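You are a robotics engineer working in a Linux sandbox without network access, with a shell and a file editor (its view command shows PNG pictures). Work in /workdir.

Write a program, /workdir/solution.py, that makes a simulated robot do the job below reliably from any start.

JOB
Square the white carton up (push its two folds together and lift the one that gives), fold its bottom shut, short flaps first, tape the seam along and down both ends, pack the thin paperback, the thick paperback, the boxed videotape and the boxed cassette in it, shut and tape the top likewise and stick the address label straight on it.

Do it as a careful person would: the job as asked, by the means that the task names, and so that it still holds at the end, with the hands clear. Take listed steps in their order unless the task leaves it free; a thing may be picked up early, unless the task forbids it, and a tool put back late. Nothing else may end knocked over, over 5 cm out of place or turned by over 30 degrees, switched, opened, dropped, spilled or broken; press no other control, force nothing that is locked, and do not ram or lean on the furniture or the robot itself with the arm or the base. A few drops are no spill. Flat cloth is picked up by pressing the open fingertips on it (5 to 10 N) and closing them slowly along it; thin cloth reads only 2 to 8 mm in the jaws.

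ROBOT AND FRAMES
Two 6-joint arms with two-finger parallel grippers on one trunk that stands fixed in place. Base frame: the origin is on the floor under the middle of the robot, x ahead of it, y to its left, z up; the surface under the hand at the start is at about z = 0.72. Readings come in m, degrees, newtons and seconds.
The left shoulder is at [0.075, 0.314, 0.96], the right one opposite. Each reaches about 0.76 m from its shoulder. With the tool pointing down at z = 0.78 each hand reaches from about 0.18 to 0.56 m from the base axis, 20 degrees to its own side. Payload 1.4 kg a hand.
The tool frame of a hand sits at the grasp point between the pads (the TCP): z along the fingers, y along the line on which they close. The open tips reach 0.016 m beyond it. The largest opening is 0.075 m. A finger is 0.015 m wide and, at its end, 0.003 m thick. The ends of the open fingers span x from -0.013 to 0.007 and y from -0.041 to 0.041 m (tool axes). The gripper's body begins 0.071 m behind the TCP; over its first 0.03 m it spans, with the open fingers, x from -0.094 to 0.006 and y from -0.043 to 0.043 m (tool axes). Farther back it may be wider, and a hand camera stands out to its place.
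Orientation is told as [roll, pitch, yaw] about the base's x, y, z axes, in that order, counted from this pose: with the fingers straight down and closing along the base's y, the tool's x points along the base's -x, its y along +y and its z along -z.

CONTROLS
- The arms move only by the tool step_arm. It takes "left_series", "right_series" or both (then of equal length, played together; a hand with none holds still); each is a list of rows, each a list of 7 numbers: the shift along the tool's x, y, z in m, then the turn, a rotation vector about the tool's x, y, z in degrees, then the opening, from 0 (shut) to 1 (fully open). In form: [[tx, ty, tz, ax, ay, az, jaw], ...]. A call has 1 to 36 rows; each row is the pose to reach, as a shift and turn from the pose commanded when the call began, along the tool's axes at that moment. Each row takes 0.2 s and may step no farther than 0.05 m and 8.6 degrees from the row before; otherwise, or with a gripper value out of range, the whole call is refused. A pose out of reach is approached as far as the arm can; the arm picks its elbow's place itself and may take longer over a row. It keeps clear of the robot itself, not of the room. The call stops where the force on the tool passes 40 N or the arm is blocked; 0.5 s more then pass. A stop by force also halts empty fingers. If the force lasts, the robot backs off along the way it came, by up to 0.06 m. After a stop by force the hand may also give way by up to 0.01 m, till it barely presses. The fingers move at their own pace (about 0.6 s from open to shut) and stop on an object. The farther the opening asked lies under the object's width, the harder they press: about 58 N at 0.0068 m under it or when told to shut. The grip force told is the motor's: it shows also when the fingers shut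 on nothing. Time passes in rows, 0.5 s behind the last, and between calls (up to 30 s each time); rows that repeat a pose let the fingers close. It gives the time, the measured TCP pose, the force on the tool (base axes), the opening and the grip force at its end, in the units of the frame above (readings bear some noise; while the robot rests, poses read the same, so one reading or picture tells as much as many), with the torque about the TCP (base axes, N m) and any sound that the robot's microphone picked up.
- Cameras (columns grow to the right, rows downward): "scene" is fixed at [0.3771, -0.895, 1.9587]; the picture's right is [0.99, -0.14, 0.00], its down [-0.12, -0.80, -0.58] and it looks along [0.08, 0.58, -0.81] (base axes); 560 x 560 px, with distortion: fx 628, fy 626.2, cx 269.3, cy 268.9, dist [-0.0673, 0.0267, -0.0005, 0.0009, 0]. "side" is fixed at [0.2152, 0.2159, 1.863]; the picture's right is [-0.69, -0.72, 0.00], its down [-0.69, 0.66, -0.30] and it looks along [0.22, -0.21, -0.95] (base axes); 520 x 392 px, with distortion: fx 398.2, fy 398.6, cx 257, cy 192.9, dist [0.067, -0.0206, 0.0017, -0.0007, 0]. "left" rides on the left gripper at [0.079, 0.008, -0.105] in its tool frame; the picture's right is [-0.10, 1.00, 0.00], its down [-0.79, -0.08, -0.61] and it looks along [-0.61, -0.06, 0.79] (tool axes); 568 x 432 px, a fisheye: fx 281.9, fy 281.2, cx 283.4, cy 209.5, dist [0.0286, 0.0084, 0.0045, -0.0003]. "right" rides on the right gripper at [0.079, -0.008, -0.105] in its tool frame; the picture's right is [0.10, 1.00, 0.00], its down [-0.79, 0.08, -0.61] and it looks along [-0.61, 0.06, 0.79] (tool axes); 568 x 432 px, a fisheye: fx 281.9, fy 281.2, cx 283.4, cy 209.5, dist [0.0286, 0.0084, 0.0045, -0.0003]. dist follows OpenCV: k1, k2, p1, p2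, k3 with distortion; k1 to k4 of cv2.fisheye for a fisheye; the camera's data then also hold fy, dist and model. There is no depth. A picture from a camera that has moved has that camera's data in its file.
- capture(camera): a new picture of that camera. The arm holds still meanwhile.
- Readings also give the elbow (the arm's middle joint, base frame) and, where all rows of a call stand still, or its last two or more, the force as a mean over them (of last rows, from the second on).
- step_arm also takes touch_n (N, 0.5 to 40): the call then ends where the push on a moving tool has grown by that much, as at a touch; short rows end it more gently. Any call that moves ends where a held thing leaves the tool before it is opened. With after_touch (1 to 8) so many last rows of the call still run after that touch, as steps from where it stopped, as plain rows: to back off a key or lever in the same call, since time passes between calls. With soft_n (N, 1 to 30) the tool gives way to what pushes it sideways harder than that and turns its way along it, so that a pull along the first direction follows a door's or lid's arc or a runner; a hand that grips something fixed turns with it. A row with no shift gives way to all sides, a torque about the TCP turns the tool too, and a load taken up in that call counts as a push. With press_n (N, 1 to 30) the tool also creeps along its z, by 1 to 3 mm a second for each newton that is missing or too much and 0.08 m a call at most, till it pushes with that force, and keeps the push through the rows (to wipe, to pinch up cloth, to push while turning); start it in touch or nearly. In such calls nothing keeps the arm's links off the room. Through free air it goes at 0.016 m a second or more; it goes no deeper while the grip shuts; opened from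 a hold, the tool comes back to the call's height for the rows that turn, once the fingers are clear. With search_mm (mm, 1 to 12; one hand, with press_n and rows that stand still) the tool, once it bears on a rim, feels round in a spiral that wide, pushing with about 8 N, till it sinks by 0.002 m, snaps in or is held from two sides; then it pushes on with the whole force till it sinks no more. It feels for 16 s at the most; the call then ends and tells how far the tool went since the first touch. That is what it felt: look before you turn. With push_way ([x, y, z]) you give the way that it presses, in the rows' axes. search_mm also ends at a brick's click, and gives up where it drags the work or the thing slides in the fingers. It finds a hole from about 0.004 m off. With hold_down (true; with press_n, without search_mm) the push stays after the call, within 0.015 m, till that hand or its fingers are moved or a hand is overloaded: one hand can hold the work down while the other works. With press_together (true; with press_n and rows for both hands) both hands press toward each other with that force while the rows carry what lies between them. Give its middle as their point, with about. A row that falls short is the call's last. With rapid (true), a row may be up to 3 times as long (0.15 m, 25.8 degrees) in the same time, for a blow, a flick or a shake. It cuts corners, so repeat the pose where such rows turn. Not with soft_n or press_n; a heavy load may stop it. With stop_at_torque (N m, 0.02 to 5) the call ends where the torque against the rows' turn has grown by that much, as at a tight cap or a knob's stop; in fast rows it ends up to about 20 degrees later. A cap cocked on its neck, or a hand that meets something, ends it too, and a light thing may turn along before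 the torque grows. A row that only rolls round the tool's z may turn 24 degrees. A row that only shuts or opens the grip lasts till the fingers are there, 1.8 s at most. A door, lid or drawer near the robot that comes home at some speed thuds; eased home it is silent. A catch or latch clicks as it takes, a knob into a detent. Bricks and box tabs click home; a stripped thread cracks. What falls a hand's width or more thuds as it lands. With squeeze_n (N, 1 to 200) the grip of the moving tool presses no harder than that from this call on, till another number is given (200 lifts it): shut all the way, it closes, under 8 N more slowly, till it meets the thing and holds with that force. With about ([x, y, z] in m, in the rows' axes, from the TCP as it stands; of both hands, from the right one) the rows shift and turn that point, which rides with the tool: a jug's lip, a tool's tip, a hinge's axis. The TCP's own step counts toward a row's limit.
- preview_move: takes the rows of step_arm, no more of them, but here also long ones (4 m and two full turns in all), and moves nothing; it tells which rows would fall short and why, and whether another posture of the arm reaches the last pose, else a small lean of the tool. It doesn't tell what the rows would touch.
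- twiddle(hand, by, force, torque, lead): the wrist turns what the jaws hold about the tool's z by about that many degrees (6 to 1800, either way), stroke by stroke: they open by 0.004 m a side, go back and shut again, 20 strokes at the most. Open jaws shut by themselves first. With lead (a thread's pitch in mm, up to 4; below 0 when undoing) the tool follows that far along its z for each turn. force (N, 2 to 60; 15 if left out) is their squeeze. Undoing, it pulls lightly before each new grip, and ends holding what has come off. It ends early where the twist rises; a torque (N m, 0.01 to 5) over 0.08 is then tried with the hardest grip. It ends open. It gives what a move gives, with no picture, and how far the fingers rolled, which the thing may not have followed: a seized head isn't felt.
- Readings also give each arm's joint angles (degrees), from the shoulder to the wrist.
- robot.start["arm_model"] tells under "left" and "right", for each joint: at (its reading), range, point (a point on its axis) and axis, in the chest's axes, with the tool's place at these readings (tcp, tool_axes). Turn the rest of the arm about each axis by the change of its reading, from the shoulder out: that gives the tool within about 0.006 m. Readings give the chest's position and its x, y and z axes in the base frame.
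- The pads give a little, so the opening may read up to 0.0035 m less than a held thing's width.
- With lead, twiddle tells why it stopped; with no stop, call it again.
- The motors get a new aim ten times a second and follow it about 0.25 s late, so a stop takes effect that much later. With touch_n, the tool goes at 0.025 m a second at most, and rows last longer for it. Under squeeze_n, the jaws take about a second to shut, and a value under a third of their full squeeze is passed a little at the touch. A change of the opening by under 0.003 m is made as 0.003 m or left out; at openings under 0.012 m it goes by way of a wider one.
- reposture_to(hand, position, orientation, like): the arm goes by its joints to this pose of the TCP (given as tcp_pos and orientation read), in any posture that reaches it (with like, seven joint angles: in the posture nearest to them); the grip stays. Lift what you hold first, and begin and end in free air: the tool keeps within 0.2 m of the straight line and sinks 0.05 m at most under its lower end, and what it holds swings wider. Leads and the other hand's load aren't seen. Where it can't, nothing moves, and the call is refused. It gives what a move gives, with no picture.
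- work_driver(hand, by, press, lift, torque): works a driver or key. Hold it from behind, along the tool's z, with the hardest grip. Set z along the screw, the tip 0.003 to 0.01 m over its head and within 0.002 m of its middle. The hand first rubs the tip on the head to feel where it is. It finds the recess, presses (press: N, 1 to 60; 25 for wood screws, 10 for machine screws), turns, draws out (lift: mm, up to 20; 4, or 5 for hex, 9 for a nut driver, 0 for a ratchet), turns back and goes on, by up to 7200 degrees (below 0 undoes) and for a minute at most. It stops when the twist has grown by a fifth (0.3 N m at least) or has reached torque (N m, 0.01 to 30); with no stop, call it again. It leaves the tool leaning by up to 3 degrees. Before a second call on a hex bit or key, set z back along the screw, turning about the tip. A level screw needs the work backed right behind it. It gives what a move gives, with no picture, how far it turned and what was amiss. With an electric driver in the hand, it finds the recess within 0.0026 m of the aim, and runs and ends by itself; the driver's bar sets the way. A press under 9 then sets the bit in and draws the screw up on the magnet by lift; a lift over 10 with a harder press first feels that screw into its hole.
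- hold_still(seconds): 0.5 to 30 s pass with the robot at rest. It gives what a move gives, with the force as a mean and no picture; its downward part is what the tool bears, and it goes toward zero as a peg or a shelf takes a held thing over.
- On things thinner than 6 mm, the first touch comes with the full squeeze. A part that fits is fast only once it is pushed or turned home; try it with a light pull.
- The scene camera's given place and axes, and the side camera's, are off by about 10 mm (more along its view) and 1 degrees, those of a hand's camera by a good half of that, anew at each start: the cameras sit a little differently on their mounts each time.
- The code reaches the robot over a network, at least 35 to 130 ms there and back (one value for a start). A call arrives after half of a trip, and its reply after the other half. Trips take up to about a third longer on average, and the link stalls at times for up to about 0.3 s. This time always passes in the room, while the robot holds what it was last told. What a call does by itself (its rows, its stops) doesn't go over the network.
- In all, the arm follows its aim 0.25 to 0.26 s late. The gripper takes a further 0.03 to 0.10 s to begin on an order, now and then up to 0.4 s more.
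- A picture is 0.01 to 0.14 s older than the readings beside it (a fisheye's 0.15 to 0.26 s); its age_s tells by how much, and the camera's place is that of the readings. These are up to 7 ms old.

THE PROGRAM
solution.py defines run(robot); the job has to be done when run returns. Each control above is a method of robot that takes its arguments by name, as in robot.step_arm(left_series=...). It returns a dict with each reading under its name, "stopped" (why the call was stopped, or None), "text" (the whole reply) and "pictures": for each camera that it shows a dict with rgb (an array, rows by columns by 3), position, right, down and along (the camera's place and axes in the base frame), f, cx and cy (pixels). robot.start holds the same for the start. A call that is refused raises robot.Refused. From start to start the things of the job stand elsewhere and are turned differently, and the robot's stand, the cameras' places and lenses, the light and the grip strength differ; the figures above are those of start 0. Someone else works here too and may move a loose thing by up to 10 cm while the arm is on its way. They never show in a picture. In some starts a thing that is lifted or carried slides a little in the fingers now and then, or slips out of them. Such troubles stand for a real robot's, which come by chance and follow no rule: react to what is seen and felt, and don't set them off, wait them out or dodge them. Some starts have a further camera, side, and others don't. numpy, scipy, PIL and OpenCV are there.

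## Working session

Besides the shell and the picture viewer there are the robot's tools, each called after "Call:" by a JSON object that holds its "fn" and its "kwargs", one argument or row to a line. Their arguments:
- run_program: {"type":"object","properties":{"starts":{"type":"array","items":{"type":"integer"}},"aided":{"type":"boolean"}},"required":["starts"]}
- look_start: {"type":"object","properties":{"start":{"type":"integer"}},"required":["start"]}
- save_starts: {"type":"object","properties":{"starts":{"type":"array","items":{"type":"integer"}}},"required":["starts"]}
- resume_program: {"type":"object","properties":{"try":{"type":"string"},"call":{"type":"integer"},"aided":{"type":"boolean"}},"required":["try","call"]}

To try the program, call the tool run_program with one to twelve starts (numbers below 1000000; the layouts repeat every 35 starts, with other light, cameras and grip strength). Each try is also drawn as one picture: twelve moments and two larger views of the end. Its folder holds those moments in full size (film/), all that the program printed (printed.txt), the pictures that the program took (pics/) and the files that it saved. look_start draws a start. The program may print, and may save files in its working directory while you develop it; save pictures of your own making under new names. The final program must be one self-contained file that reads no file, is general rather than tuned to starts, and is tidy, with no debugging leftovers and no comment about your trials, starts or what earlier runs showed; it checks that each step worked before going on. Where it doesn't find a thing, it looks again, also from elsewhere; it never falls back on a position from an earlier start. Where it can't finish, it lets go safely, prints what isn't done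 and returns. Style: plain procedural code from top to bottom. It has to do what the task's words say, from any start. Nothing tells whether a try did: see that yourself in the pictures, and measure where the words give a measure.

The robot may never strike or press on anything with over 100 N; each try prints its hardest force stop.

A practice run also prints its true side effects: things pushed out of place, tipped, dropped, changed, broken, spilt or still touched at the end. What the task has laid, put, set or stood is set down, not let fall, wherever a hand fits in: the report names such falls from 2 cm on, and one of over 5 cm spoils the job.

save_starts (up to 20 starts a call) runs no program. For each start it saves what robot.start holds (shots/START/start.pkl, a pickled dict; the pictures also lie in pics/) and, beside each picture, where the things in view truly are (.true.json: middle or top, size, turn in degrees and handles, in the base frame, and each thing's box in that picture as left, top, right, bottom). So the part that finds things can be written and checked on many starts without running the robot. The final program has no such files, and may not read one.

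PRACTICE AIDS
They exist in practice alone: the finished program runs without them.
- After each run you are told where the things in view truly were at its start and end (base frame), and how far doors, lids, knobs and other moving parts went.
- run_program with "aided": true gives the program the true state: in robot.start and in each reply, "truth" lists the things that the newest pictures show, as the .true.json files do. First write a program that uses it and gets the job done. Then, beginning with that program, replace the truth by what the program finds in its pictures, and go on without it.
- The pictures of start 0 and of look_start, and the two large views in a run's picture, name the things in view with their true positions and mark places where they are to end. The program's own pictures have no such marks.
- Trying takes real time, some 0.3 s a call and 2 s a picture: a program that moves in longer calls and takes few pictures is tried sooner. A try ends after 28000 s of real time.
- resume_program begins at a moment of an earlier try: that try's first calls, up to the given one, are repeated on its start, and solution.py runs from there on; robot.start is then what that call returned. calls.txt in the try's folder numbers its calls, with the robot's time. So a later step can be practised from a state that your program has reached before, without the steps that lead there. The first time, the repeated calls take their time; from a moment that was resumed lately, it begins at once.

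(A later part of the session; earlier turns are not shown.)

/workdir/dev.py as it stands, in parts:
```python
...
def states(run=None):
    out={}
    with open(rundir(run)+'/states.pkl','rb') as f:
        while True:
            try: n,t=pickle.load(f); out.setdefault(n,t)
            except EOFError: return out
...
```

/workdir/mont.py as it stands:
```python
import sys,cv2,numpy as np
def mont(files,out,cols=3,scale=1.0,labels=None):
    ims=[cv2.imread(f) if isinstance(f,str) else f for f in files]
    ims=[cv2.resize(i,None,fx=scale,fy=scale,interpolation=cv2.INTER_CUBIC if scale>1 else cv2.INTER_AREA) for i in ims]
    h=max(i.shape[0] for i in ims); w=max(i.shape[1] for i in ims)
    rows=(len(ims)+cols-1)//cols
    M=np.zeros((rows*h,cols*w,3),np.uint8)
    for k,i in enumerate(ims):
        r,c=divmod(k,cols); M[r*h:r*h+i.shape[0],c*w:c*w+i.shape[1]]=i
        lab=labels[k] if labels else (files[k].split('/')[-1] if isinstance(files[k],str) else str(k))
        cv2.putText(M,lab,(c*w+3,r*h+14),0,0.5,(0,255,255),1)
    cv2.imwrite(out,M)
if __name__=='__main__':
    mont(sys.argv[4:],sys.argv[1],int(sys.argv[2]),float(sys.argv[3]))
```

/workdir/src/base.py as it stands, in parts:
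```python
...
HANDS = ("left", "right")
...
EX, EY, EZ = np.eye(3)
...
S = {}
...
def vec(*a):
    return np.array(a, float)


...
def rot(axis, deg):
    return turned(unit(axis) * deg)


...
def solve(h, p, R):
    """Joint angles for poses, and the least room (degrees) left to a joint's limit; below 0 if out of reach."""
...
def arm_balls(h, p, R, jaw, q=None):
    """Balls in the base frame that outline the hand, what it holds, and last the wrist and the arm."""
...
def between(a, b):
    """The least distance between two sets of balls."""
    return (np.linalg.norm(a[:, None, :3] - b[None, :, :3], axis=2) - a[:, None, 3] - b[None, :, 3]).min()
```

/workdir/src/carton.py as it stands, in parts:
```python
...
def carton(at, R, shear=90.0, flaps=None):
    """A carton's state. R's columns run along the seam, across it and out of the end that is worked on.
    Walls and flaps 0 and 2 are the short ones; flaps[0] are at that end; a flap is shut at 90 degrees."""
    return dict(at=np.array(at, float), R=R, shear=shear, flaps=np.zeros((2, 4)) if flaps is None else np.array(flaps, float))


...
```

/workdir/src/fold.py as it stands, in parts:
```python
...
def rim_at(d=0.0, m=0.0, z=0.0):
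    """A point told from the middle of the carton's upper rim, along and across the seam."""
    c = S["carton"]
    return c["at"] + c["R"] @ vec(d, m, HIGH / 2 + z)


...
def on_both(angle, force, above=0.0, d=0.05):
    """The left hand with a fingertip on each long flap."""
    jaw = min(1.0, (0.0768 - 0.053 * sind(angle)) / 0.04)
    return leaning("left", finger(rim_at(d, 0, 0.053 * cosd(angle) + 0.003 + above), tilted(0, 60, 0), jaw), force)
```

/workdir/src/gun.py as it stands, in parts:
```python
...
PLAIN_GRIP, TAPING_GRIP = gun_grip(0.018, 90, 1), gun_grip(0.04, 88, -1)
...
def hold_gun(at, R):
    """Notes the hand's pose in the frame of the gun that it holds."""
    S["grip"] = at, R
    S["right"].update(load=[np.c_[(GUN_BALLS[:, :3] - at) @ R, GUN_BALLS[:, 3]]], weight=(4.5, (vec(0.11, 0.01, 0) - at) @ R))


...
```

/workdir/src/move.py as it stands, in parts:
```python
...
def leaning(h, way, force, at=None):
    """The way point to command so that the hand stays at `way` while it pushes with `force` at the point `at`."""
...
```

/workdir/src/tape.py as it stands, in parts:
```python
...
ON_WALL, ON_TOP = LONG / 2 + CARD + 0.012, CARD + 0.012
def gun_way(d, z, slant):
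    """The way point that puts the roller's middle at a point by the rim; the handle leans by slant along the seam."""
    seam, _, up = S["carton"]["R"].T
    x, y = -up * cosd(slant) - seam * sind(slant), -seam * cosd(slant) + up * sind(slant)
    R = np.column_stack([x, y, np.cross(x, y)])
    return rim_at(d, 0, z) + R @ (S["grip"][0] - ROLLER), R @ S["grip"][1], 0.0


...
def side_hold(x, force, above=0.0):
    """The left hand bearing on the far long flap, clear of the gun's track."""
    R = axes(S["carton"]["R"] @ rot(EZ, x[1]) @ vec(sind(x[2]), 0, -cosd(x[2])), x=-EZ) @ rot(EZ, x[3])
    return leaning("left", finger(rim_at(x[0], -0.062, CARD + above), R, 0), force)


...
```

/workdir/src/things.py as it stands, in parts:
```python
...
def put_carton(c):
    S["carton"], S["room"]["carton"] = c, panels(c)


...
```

```bash
cd /workdir; cat src/dbg.py; cat mk.sh lg.sh; cat dev.py
```

```text
# ---------------------------------------------------------------- debugging
import pickle as _pickle, base64 as _b64, zlib as _zlib
np.set_printoptions(precision=4, suppress=True, linewidth=200)
_shots = [0]
_RESUME = None


def log(*a):
    a = [round(float(x), 4) if isinstance(x, (float, np.floating)) else x for x in a]
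    with open("log.txt", "a") as f:
        print(*a, file=f)


def show(tag, hands=HANDS):
    r = S["last"]
    out = f"[{tag}] t={r.get('time')} {(r.get('stopped') or '')[:70]}"
    for h in hands:
        m = S[h]
        out += f"\n   {h[0]} p={m['p']} err={np.round((m['p'] - m['aim'][0]) * 1000)} rerr={np.round(rotvec(m['R'] @ m['aim'][1].T))} F={m['force']} w={m['width']} q={np.round(m['q'])}"
    log(out)


def snap(*names):
    return [look(n) for n in names or S["fixed"] if n in S]


def truth():
    return S["truth"]


def tt(tag=""):
    out = f"   T {tag} t={S['last'].get('time')}:"
    parts = []
    for n, t in truth().items():
        if not t.get("fresh"):
            continue
        if n == "white carton":
            out += f" C{t['centre']} yaw {t['yaw']} tilt {t['tilt']};"
        elif "now" in t:
            w = n.split()
            parts.append(f"{w[3][0]}{w[2][0]}={t['now']:g}")
    log(out, " ".join(sorted(parts)))


class _Proxy:
    def __init__(self, robot, n):
        self._r, self.n, self.start, self.Refused = robot, n, robot.start, robot.Refused

    def __getattr__(self, name):
        f = getattr(self._r, name)

        def call(**kw):
            _save()
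            r = f(**kw)
            self.n += 1
            _seen(r)
            if r.get("stopped") and "as much as was asked" not in r["stopped"]:
                log("   !! call", self.n, name, r["stopped"][:150])
            if "sound" in r.get("text", "") or "heard" in r.get("text", ""):
                log("   ~~ call", self.n, [l for l in r["text"].split("\n") if "sound" in l or "heard" in l])
            return r
        return call


def _seen(r):
    for t in S.setdefault("truth", {}).values():
        t["fresh"] = False
    for t in r.get("truth") or []:
        S["truth"][t["name"]] = dict(t, fresh=True)


_saved = set()
def _save(force=False):
    if S["robot"].n in _saved and not force:
        return
    _saved.add(S["robot"].n)
    st = {k: v for k, v in S.items() if k not in ("robot", "cams")}
    st["last"] = {k: v for k, v in st["last"].items() if k != "pictures"}
    with open("states.pkl", "ab") as f:
        _pickle.dump((S["robot"].n, st), f)


_play = play
def play(tracks, **options):
    _save()
    return _play(tracks, **options)


def mark(name):
    _save(True)
    log("#### mark", name, "call", S["robot"].n, "t", S["last"].get("time"))


_begin = begin
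def begin(robot):
    if _RESUME:
        states = _pickle.loads(_zlib.decompress(_b64.b64decode(_RESUME)))
        key = lambda r: np.r_[r["left_joint angles"], r["right_joint angles"], r["time"]]
        n, st = min(states, key=lambda s: np.abs(key(s[1]["last"]) - key(robot.start)).sum())
        S.update(st)
        S["room"].setdefault("trunk", [box((-0.04, 0, 0.66), (0.4, 0.9, 0.4))])
        for h in HANDS:
            S[h] = {**dict(load=[], weight=None, unsure=False), **S[h]}
        S["robot"] = _Proxy(robot, n)
        note(robot.start if "left_joint angles" in robot.start else S["last"])
    else:
        _begin(_Proxy(robot, 0))
    _seen(robot.start)
    return S["robot"]


_look = look
def look(h):
    cam = _look(h)
    ok, jpg = cv2.imencode(".png", cam["rgb"])
    _pickle.dump(dict(cam=dict(cam, rgb=jpg), truth=S.get("truth"), n=S["robot"].n, state={k: v for k, v in S.items() if k not in ('robot', 'last', 'truth')}), open(f"look_{S['robot'].n:04d}_{h}.pkl", "wb"))
    return cam


def align():
    """the rigid 2-D map from the true frame to mine"""
    T = truth()
    if "address label" not in T:
        return
    a = [T["address label"]["centre"], T["blue tape gun"]["handles"][0], (vec(*T["thin paperback"]["centre"]) + T["boxed cassette"]["centre"]) / 2]
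    a, b = np.array(a)[:, :2], np.array([S["label"][0], S["gun"][0], S["rack"][0]])[:, :2]
    R = square((b - b.mean(0)).T @ (a - a.mean(0)))
    S["frame"] = (R, b.mean(0) - R @ a.mean(0))


def mine(p):
    R, t = S.get("frame", (np.eye(2), 0))
    return np.r_[R @ np.array(p[:2]) + t, p[2]]


def check(tag, hands=()):
    """the standing carton's estimate against the truth"""
    c, T = S["carton"], truth()
    out = f"   [{tag}] t={S['last'].get('time')} n={S['robot'].n} at {np.round(c['at'] * 1000)} az {heading(c['R'][:, 0]):.1f} sh {c['shear']:.0f} fl {np.round(c['flaps'][0])} seen {c.get('seen', 0):.2f}"
    t = T.get("white carton")
    if t and t["fresh"]:
        R, _ = S.get("frame", (np.eye(2), 0))
        w = mine(t["centre"]); k = 1 if (w - c["at"]) @ c["R"][:, 1] > 0 else 3
        mid, _, o = wall(c, k)
        out += f" | err {np.round(1000 * (mid + o * CARD / 2 - w) @ c['R'])} {wrapped(heading(c['R'][:, 0]) - t['yaw'] - heading(R[:, 0]), 180):.1f} tilt {t['tilt']}"
    end = "top" if not S["racked"] else "bottom"
    out += " | " + " ".join(f"{n.split()[2][0]}{t['now']:.0f}" for n, t in sorted(T.items()) if t["fresh"] and (end + " flap" in n or "left wall" in n))
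    log(out)
    for h in hands:
        top = c["at"] + HIGH / 2 * c["R"][:, 2]
        log("       ", h[0], "tip", np.round(1000 * (finger_now(h) - top) @ c["R"]), "err", np.round(1000 * (S[h]["p"] - S[h]["aim"][0]) @ c["R"]),
            "rerr", np.round(rotvec(S[h]["R"] @ S[h]["aim"][1].T) @ c["R"]), "F", np.round(S[h]["force"] @ c["R"]), "w", S[h]["width"])


def true_grip():
    """the hand's pose in the gun's frame, from the truth"""
    g, r = truth()["blue tape gun"], S["right"]
    h = mine(g["handles"][0]); u = unit(mine(g["centre"]) - h)
    y = r["R"][:, 1] * np.sign(S["grip"][1][1, 1]); y = unit(y - u * (y @ u))
    Rg = np.column_stack([u, y, np.cross(u, y)]) @ rot(EZ, -math.degrees(math.atan2(0.018, 0.0925)))
    return Rg.T @ (r["p"] - h), Rg.T @ r["R"]


def tg(tag):
    g = truth().get("blue tape gun")
    if not g or not g["fresh"]:
        return log("   G", tag, "unseen", "w", S["right"]["width"])
    G, mineG = true_grip(), S["grip"]
    log("   G", tag, "n", S["robot"].n, "handle", np.round(1000 * mine(g["handles"][0])), g["yaw"], g["tilt"], "w", S["right"]["width"], "grip", np.round(1000 * mineG[0]), "true", np.round(1000 * G[0]),
        "rot", np.round(rotvec(G[1] @ mineG[1].T), 1), "err", np.round(1000 * (S["right"]["p"] - S["right"]["aim"][0])), "q", np.round(S["right"]["q"]))


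def report(step):
    if S["robot"].start.get("truth") or truth():
        snap("side" if "side" in S else "scene")
    g = S["grip"]; a = roller_now(); R = S["carton"]["R"]
    if "blue tape gun" in truth():
        S["grip"] = true_grip()
    b = roller_now(); X = (S["right"]["R"] @ S["grip"][1].T)[:, 0]; S["grip"] = g
    t = truth().get("white carton"); err = ""
    if t and t["fresh"]:
        c = S["carton"]; w = mine(t["centre"]); mid, _, o = wall(c, 1 if (w - c["at"]) @ R[:, 1] > 0 else 3)
        err = np.round(1000 * (w - mid - o * CARD / 2) @ R), t["yaw"]
    log("   R", S["robot"].n, np.round(vec(*step) * (1000, 1000, 1, 1, 1)), "is", np.round(1000 * a), np.round(1000 * b), "beta", round(heading((-X[2], -X @ R[:, 0]))), "trim", np.round(S["trim"] * 1000), "carton", *err)


def ti(tag, names=ITEMS, rel=False):
    """the items' true places"""
    out = f"   I {tag} n={S['robot'].n}:"
    for n in names:
        t = truth().get(n)
        if t and t["fresh"]:
            p = mine(t["centre"])
            if rel:
                out += f" {n.split()[rel - 1][:5]} {np.round(1000 * (p - rim_at(0, 0, -HIGH + CARD)) @ S['carton']['R'])} y{wrapped(t['yaw'] - heading(S['carton']['R'][:, 0]), 180):.0f} t{t['tilt']}"
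            else:
                out += f" {np.round(1000 * p)} y{t['yaw']} t{t['tilt']}"
    log(out)


def tl(rel=0):
    t = truth().get("address label")
    if not t or not t["fresh"]:
        return log("   A unseen")
    p = mine(t["centre"]); c = S["carton"]
    log("   A", S["robot"].n, np.round(1000 * ((p - rim_at(0, 0, CARD)) @ c["R"] if rel else p)), "yaw", wrapped(t["yaw"] + 90 - rel * heading(c["R"][:, 0]), 180), "tilt", t["tilt"], t["size"], t.get("foot_top_z"), {k: v for k, v in t.items() if k not in "name centre size yaw tilt foot_top_z fresh".split()})
#!/bin/bash
# usage: [RES="run:call run:call"] mk.sh exp/file.py   (sources listed in src/ORDER)
f=$1; shift
cat $(sed 's#.*#src/&.py#' src/ORDER) src/dbg.py > solution.py
if [ -n "$RES" ]; then python3 - >> solution.py <<P
import pickle,glob,base64,zlib
out=[]
for item in "$RES".split():
    run,call=item.split(':')
    d=(glob.glob('runs/'+run) or glob.glob('runs/'+run+'_*'))[0]; best=None
    with open(d+'/states.pkl','rb') as f:
        while True:
            try: n,st=pickle.load(f)
            except EOFError: break
            if n==int(call) and not best: best=(n,st)
    assert best, item
    out.append(best)
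print('_RESUME = "%s"'%base64.b64encode(zlib.compress(pickle.dumps(out))).decode())
P
fi
cat $f >> solution.py
python3 -c "import ast;ast.parse(open('solution.py').read())"
#!/bin/bash
# usage: lg.sh [run-glob] ; env W width, X flaps to drop, G grep -v pattern
for d in $(ls -d runs/${1:-$(ls runs | tail -1 | cut -d_ -f1)}*); do echo "== $d"
cat $d/log.txt | grep -Ev "${G:-^$}" | sed -E "s/ ${X:-t}[bflr]=[-0-9.]+//g; s/ w[br]=[-0-9.]+//g; s/ tilt 90//; s/\. +/ /g; s/\.\]/]/g; s/  +/ /g; s/\b0\.([0-9])/.\1/g" | cut -c1-${W:-150}; done
import pickle,glob,sys,json,time
for _n in open('/workdir/src/ORDER').read().split(): exec(compile(open(f'/workdir/src/{_n}.py').read(),f'/workdir/src/{_n}.py','exec'))
np.set_printoptions(precision=4, suppress=True, linewidth=200)
sys.path.insert(0,'/workdir')
from mont import mont
def start(s): return pickle.load(open(f'/workdir/shots/{s}/start.pkl','rb'))
def rundir(run=None):
    if not run: return sorted(glob.glob('/workdir/runs/*'))[-1]
    return (glob.glob('/workdir/runs/'+run) or glob.glob('/workdir/runs/'+run+'_*'))[0]
def looks(run=None,lo=0,hi=99999):
    out=[]
    for f in sorted(glob.glob(rundir(run)+'/look_*.pkl')):
        if lo<=int(f.split('_')[-2])<=hi:
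            d=pickle.load(open(f,'rb')); c=d['cam']; c.update(rgb=cv2.imdecode(c['rgb'],1),truth=d['truth'],n=d['n'],state=d['state']); out.append(c)
    return out
def states(run=None):
    out={}
    with open(rundir(run)+'/states.pkl','rb') as f:
        while True:
            try: n,t=pickle.load(f); out.setdefault(n,t)
            except EOFError: return out
def bgr(i): return np.ascontiguousarray(i[...,::-1])
def true_things(s):
    out={}
    for f in sorted(glob.glob(f'/workdir/shots/{s}/pics/*.true.json')):
        for t in json.load(open(f))['things']: out[t['name']]=t
    return out
def sheet(ims,cols,name='a',scale=1):
    ims=list(ims); ims+=[0*ims[0]]*(-len(ims)%cols)
    im=np.vstack([np.hstack(ims[k:k+cols]) for k in range(0,len(ims),cols)])
    cv2.imwrite(f'/workdir/v/{name}.png',cv2.resize(im,None,fx=scale,fy=scale,interpolation=cv2.INTER_AREA if scale<1 else cv2.INTER_CUBIC))
load_arms(start(9))
for _h in HANDS: S[_h].update(load=[],weight=None)
def surveys(*runs):
    DS=pickle.load(open('/workdir/old/survey060.pkl','rb')) if not runs else {}
    for d in sorted(sum([glob.glob(f'/workdir/runs/{r}_*/survey.pkl') for r in runs or ['*']],[])):
        run=d.split('/')[-2]; s=int(run.split('start')[1])
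        if s in DS: continue
        C=looks(run)[:18]
        for c,(a,R) in zip(C,pickle.load(open(d,'rb'))): c['at'],c['R']=a,R
        DS[s]=C
    for C in DS.values():
        for c in C: c.setdefault('name',c.get('hand'))
    return DS
LAYOUTS=pickle.load(open('/workdir/old/layouts.pkl','rb'))
def draw(cam,c,kind=None):
    im=bgr(cam['rgb']).copy() if kind is None else cv2.cvtColor(np.uint8(card_paint(cam)*255),cv2.COLOR_GRAY2BGR)
    im[cam['hidden']>0]//=2
    w,n=outline(cam,c); px=project(cam,rims(c).reshape(-1,3))
    for p in px[w]: cv2.circle(im,(int(p[0]*16),int(p[1]*16)),16,(0,0,255),-1,shift=4)
    return im

def setup(s):
    """room from the truth of a layout"""
    S.clear(); load_arms(start(s)); T=LAYOUTS[s]
    S["room"]={"table": [box((0.6, 0, TABLE - 0.05), (0.75, 2, 0.1))], "trunk": [box((-0.04, 0, 0.66), (0.4, 0.9, 0.4))]}
    flat=lambda p: vec(p[0],p[1],TABLE)
    l=T['address label']; lab=(flat(l['centre']),(l['yaw']+180)%180-90); put('label',lab)
    put('board',(beside(lab,0.065,0.068),lab[1])); put('gun',(beside(S['board'],-0.094,0.053),lab[1]+2))
    a,b=vec(*T['thin paperback']['centre']),vec(*T['boxed cassette']['centre']); rack=(flat((a+b)/2),math.degrees(math.atan2(*(b-a)[1::-1]))-90); put('rack',rack)
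    for n,i in ITEMS.items(): put(n,(beside(rack,0,i['slot']),rack[1]))
    if 'white carton' in T:
        c=T['white carton']; put_carton(lying(vec(*c['centre'])+rot(EZ,c['yaw'])@vec(0.075,0,0),c['yaw'],2))
    else:
        w=T.get('white carton left wall') or T['white carton back wall']; ax=w['axis']; yaw=math.degrees(math.atan2(ax[1],ax[0]))+90
        put_carton(lying(vec(*w['centre'])+rot(EZ,yaw)@vec(0.11 if 'left' in w['name'] else -0.075,0,0),yaw,2))
    S['edge']=0.29
    for h in HANDS: S[h]['mount']=(vec(0.079,0,-0.105),np.eye(3)); S[h].update(load=[],weight=None)
def plan_view(extra=(),size=380):
    im=np.full((size*3//5,size,3),255,np.uint8); k=size/1.3
    pt=lambda p:(int((0.65-p[1])*k),int((0.9-p[0])*k))
    for col,boxes in [((150,150,150),obstacles('table','carton')),((0,160,0),S['room'].get('carton',[]))]+list(extra):
        for c,h,R in boxes:
            P=c+(np.array(list(np.ndindex(2,2,2)))*2-1)*h@R.T
            cv2.polylines(im,[cv2.convexHull(np.array([pt(p) for p in P]))],True,col,1)
    return im
```

```bash
cd /workdir; cat /tmp/rooms2.py; ls -t /tmp/*.py | head; cat src/carton.py
```

```text
exec(open('/workdir/dev.py').read())
st=states('085_start1'); S.update(st[480+20]); 
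for h in HANDS: S[h].update(load=[],weight=None)
hold_gun(*TAPING_GRIP); S['right'].update(load=[])
T=[box((-0.04,0,0.66),(0.4,0.9,0.4))]
def room(h,ways):
    r=min(float(solve(h,w[0],w[1])[1]) for w in ways)
    n=len(hand_balls(0.3))+len(WRIST)+5
    g=min(gap(arm_balls(h,w[0],w[1],0.3)[:n],T) for w in ways)
    return f"{r:3.0f}"+('!' if g<0.005 else ' ')
def stages():
    R=S['carton']['R']
    def G(d,z,s,a=0,u=0): return leaning("right",gun_way(d,z,s),R@vec(a,0,u),rim_at(d,0,z))
    def push(angle, force, clear=0.0):
        way = finger(on_flap(0, angle, np.interp(angle, (30, 60, 100), (0.06, 0.056, 0.048)), 0, clear), tilted(0, np.interp(angle, (30, 95), (42, 55)), 0), 0)
        return leaning("left", way, -force * flap(S["carton"], 0, angle)[3])
    bear=leaning("left", finger(on_flap(0, 106, 0.044), tilted(0, 74, 0), 0), -13 * EZ, rim_at(0.105))
    return [room('right',[short_pinch(0,a) for a in (0,50)]+[short_pinch(0,0,0.125)]),room('right',[short_pinch(2,a) for a in (0,50)]+[short_pinch(2,0,0.125)]),
      room('left',[push(20,0,0.025),push(100,6),bear]),
      room('left',[pinch(3,a,70,0.104,0.058,0) for a in (0,54,78)]+[pinch(3,a,70,0.172,0.058,0) for a in (0,44)]),
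      room('left',[pinch(1,a,72,0.104,0.057,0) for a in (0,54,76)]+[pinch(1,a,72,0.17,0.057,0) for a in (0,44)]),
      room('left',[on_both(44,0*EZ,0.055,0.15),on_both(90,-18*EZ),on_both(90,0*EZ,0.035,0.13)]),
      room('right',[G(-0.175,-0.045,-64),G(-ON_WALL,-0.055,-64,4),G(-ON_WALL,0.003,-62,3.5)]),
      room('right',[G(-0.1,0.033,0),G(0.11,ON_TOP,20,0,-4)]),
      room('right',[G(0.14,-0.014,56),G(ON_WALL,-0.055,56,-4),G(ON_WALL,-0.055,28,-3)])]
print('          sh0 sh2 push l3  l1  both far top near')
for z in (0.785,0.858):
  for x in (0.425,0.445,0.465):
    for az in (130,134,138):
      o=[]
      for y in (-0.035,0.005):
        put_carton(carton((x,y,z),rot(EZ,az),90,[[88,0,88,36],[0]*4])); o.append(''.join(stages()))
      print(z,x,az,' | '.join(o))
print('pack')
for x in (0.425,0.445,0.465):
  for az in (130,134,138):
    o=[]
    for y in (-0.035,0.005):
      put_carton(carton((x,y,0.7865),rot(EZ,az),90,[[0]*4,[90]*4])); r=''
      for name in ITEMS:
       for lean in (33,40):
        grip=item_grip(name,lean)
        (length, thick, _), (first, last, low, end, tilt) = ITEMS[name]["size"], ITEMS[name]["lane"]
        camera = (grip[0] + grip[1] @ WRIST[-1, :3])[0] + WRIST[-1, 3]
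        d, pitch = (length / 2 - camera) / 2, 47 - heading(-grip[1][::-2, 2])
        at=lambda m,*lifts:[in_carton(name, np.interp(z, (0.09, OVER_FLAPS), (d, d / 2)), m, z, np.interp(z, (0.06, OVER_FLAPS), (0, pitch)), tilt) for z in lifts]
        r+=room('left',[holding(p,grip) for p in at(first,OVER_FLAPS,0.16,0.12,0.09,0.06,low)+at(last,low,end)])
      o.append(r)
    print(x,az,' | '.join(o))
/tmp/a.py
/tmp/e.py
/tmp/rooms2.py
/tmp/b.py
/tmp/rooms.py
/tmp/sq.py
/tmp/turn_x.py
/tmp/t2.py
/tmp/t3.py
/tmp/t1.py


# ---------------------------------------------------------------- the carton

LONG, WIDE, HIGH, FLAP, CARD = 0.22, 0.15, 0.126, 0.075, 0.0035


def carton(at, R, shear=90.0, flaps=None):
    """A carton's state. R's columns run along the seam, across it and out of the end that is worked on.
    Walls and flaps 0 and 2 are the short ones; flaps[0] are at that end; a flap is shut at 90 degrees."""
    return dict(at=np.array(at, float), R=R, shear=shear, flaps=np.zeros((2, 4)) if flaps is None else np.array(flaps, float))


def lying(centre, yaw, shear):
    d = rot(EZ, yaw) @ EX
    return carton(vec(*centre[:2], TABLE + CARD + WIDE / 2 * sind(shear)), np.column_stack([d, EZ, np.cross(d, EZ)]), shear)


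def wall(c, k):
    """The middle of a wall's inner face, and the directions along it and out of it."""
    d, m, u = c["R"].T
    slant = cosd(c["shear"]) * d + sind(c["shear"]) * m
    middle, along = ((LONG / 2 * d, slant), (WIDE / 2 * slant, -d), (-LONG / 2 * d, -slant), (-WIDE / 2 * slant, d))[k]
    return c["at"] + middle, along, np.cross(along, u)


def flap(c, k, angle, end=0):
    """The middle of a flap's hinge, and the directions along the hinge, up the flap and out of its outer face."""
    middle, along, out = wall(c, k)
    u = c["R"][:, 2] * (1, -1)[end]
    hinge = middle + u * (HIGH / 2 - (CARD, 0)[k % 2])
    return hinge, along, cosd(angle) * u - sind(angle) * out, cosd(angle) * out + sind(angle) * u


def panels(c):
    """The four walls and the eight flaps as boxes."""
    boxes = []
    for k in range(4):
        middle, along, out = wall(c, k)
        boxes.append(box(middle + out * CARD / 2, ((WIDE, LONG)[k % 2], HIGH, CARD), np.column_stack([along, c["R"][:, 2], out])))
    for end, k in np.ndindex(2, 4):
        hinge, along, up, out = flap(c, k, c["flaps"][end, k], end)
        boxes.append(box(hinge + up * FLAP / 2 + out * CARD / 2, ((WIDE - 0.006, LONG)[k % 2], FLAP, CARD), np.column_stack([along, up, out])))
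    return boxes


def rims(c):
    """Points round both faces of all panels."""
    t = np.linspace(-1, 1, 9)[:-1] + 0.125
    ring = np.r_[np.c_[t, -np.ones(8)], np.c_[np.ones(8), t], np.c_[-t, np.ones(8)], np.c_[-np.ones(8), -t]]
    ring = np.array([np.c_[ring, np.full(32, side)] for side in (-1, 1)])
    return np.concatenate([centre + (ring * half) @ R.T for centre, half, R in panels(c)])


def card_paint(cam):
    """How much the pixels of a picture look like white card, lit or in shade."""
    if "card" not in cam:
        colour = np.log(cam["rgb"].astype(np.float32) + 8) - S[cam["name"]].get("cast", 0)
        r, g, b = np.float32(colour).transpose(2, 0, 1)
        tint = np.maximum(np.maximum(g, b) - r, r - b)
        cam["card"] = np.clip((0.42 - tint) / 0.34, 0, 1) * np.clip((np.minimum(r, b) - 3.9) / 1.2, 0, 1)
    return cam["card"]


def outline(cam, c):
    """Which rim points lie on the carton's outline in a picture, and the outline's outward normals there."""
    px = project(cam, rims(c)).reshape(-1, 4, 8, 2)
    along = np.gradient(px, axis=2)
    corners = px[:, :, :1] - along[:, :, :1] / 2
    mask = np.zeros(np.array(cam["hidden"].shape) * 2, np.uint8)
    for face in np.concatenate([corners, px], 2).reshape(len(px), -1, 2):
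        cv2.fillPoly(mask, [np.int32(face * 32 + 8)], 1, shift=4)
    mask = cv2.morphologyEx(mask, cv2.MORPH_CLOSE, np.ones((9, 9), np.uint8))
    px, along = px.reshape(-1, 2), along.reshape(-1, 2)
    normal = along[:, ::-1] * vec(1, -1) / (np.linalg.norm(along, axis=1, keepdims=True) + 1e-9)
    probes = px[:, None] + normal[:, None] * vec(-5, -0.9, 0.9, 5)[:, None]
    inside = cv2.remap(mask, *np.float32(probes * 2 + 0.5).transpose(2, 0, 1), cv2.INTER_NEAREST) > 0
    side = 1 * (inside[:, 1] & ~inside[:, 2:].any(1)) - 1 * (inside[:, 2] & ~inside[:, :2].any(1))
    which = np.flatnonzero((side != 0) & sample(cam, cam["hidden"], probes)[1].all(1))
    return which, normal[which] * side[which, None]


def varied(c, x):
    return carton(c["at"] + x[:3], turned(x[3:6]) @ c["R"], c["shear"] + x[6], c["flaps"] + x[7:].reshape(2, 4))


def fit_carton(cams, c, shift=0.02, turn=6.0, shear=3.0, flaps=(6.0, 2.0), tilt=0.3, rise=0.001, reaches=(24, 16, 10, 6, 4, 3)):
    """Moves a guess of the carton till its outline lies on the edges in the pictures; "seen" is the part that does."""
    prior = np.r_[shift, shift, rise, tilt, tilt, turn, shear, (np.zeros((4, 2)) + flaps).T.ravel()]
    x, seen = np.zeros(15), 0.0
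    for reach in reaches:
        now, found, offsets = varied(c, x), [], np.arange(-reach - 2, reach + 3)
        points = rims(now).reshape(-1, 3)
        for cam in cams:
            which, normal = outline(cam, now)
            if len(which):
                px = project(cam, points[which])
                values, clear = sample(cam, card_paint(cam), px[:, None] + normal[:, None] * offsets[:, None])
                drop = (values[:, :-2] - values[:, 2:]) * (clear[:, :-2] & clear[:, 2:])
                best = 1 + (drop * np.exp(-0.7 * (offsets[1:-1] / reach) ** 2))[:, 1:-1].argmax(1)
                before, peak, after = (drop[np.arange(len(px)), best + i] for i in (-1, 0, 1))
                offset = offsets[best + 1] + np.clip((after - before) / (4 * peak - 2 * before - 2 * after + 1e-6), -1, 1)
                found.append((cam, which, normal, (px * normal).sum(1) + offset, peak > 0.12))
        if not found:
            break

        def errors(x):
            points = rims(varied(c, x)).reshape(-1, 3)
            return np.concatenate([np.where(edge, (project(cam, points[which]) * normal).sum(1) - there, 99)
                                   for cam, which, normal, there, edge in found])
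        x = robust_step(errors, x, prior, 0.4 * reach)
        seen = float(np.mean(np.abs(errors(x)) < 1.5))
    return dict(varied(c, x), seen=seen)


def search_carton(cams, c):
    """The best fit of the carton from the places, up to a hand's length away, at which its rims lie most on white card."""
    points, steps = 0.94 * (rims(c)[:, ::5].reshape(-1, 3) - c["at"]), np.arange(-14, 15) / 100
    shifts = (steps[:, None, None] * EX + steps[:, None] * EY).reshape(-1, 3)
    guesses = []
    for turn in range(-45, 46, 6):
        table = c["at"] + shifts[:, None] + points @ rot(EZ, turn).T
        samples = [sample(cam, np.minimum(card_paint(cam), 0.5), project(cam, table)) for cam in cams]
        white = sum(np.where(seen, values, 0.4).mean(1) for values, seen in samples)
        guesses.append((white.max(), dict(c, at=c["at"] + shifts[white.argmax()], R=rot(EZ, turn) @ c["R"])))
    fits = [fit_carton(cams, guess) for _, guess in sorted(guesses, key=lambda g: -g[0])[:3]]
    return max(fits, key=lambda fit: fit["seen"])
```

```bash
cd /workdir; cat > /tmp/a.py <<'E'
exec(open('/workdir/dev.py').read())
st=states('085_start1'); S.update(st[500])
for h in HANDS: S[h].update(load=[],weight=None)
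x=(0.085,150,68,-79)
for z in (0.785,):
 for xx in (0.42,0.44,0.46,0.48):
  for az in (124,128,132,136,140):
    o=''
    for y in (-0.06,-0.035,-0.01,0.015):
      put_carton(carton((xx,y,z),rot(EZ,az),90,[[90,88,90,88],[0]*4]))
      hold_gun(*TAPING_GRIP)
      R=S['carton']['R']
      def G(d,z,s,a=0,u=0): return leaning("right",gun_way(d,z,s),R@vec(a,0,u),rim_at(d,0,z))
      tr=[G(0.11,ON_TOP,20,0,-4),G(0.138,0.022,42),G(0.14,-0.014,56),G(ON_WALL,-0.014,56,-4),G(ON_WALL,-0.055,56,-4),G(ON_WALL,-0.055,28,-3)]
      far=[G(-0.175,-0.045,-64),G(-ON_WALL,-0.055,-64,4),G(-ON_WALL,0.003,-62,3.5),G(-0.1,0.033,0)]
      L=[side_hold(x,0*EZ),side_hold(x,-14*EZ)]
      def b(): return 1000*min(between(arm_balls('left',*l),arm_balls('right',*w)) for l in L for w in tr)
      b1=b(); S['right']['load']=[]; b0=b()
      rr=min(float(solve('right',*w[:2])[1]) for w in tr+far); rl=min(float(solve('left',*w[:2])[1]) for w in L+[on_both(90,-18*EZ),on_both(44,0*EZ,0.055,0.15)])
      o+=f" | {b1:4.0f}{b0:4.0f}{rr:4.0f}{rl:4.0f}"
    print(xx,az,o)
E
python3 /tmp/a.py
```

```text
0.42 124  |   13  26  14  25 |    4   9  13  23 |   -6  -6  11  22 |  -18 -18  10  21
0.42 128  |   20  27  19  28 |   20  25  18  26 |    7   7  16  24 |   -9  -9  15  22
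0.42 132  |   20  27  16  29 |   20  27  20  27 |   16  22  21  25 |    1   1  20  24
0.42 136  |   20  28  13  29 |   20  27  16  26 |   19  27  20  24 |    5  19  24  23
0.42 140  |   20  28   9  30 |   20  28  13  27 |   20  27  16  24 |   10  27  20  22
0.44 124  |    8  27  18  25 |   -2  15  16  23 |  -11   0  15  22 |  -18 -13  14  21
0.44 128  |   20  27  20  27 |   15  27  22  25 |    6   9  20  24 |   -6  -6  19  22
0.44 132  |   20  27  16  31 |   20  27  20  28 |   20  25  24  26 |    8   8  25  24
0.44 136  |   20  28  13  32 |   20  27  16  29 |   20  27  20  27 |   16  23  24  25
0.44 140  |   20  28  -8  32 |   20  28   0  29 |   20  28   5  26 |   19  27   8  24
0.46 124  |    5  27  22  25 |   -6  19  20  23 |  -16   4  19  22 |  -25 -10  18  21
0.46 128  |   20  27  20  27 |   11  27  24  25 |    0  16  24  23 |   -9   1  23  22
0.46 132  |   20  27  17  30 |   20  27  20  28 |   17  27  24  26 |    7  11  28  24
0.46 136  |   20  28  -2  34 |   20  28   5  31 |   20  27  10  28 |   20  27  13  26
0.46 140  |   20  28 -33  35 |   20  28 -29  31 |   20  28 -26  29 |   20  28 -23  27
0.48 124  |    5  27  25  24 |   -7  20  24  23 |  -18   6  23  22 |  -29 -10  22  21
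0.48 128  |   19  27  21  27 |    8  27  24  25 |   -3  21  28  23 |  -14   6  28  22
0.48 132  |   20  28   4  30 |   20  27  10  28 |   13  27  14  26 |    2  18  17  24
0.48 136  |   20  28 -30  33 |   20  28 -26  31 |   20  27 -22  28 |   19  27 -12  26
0.48 140  |   20  29 -49  37 |   20  28 -45  34 |   20  28 -41  31 |   20  28 -39  29
```

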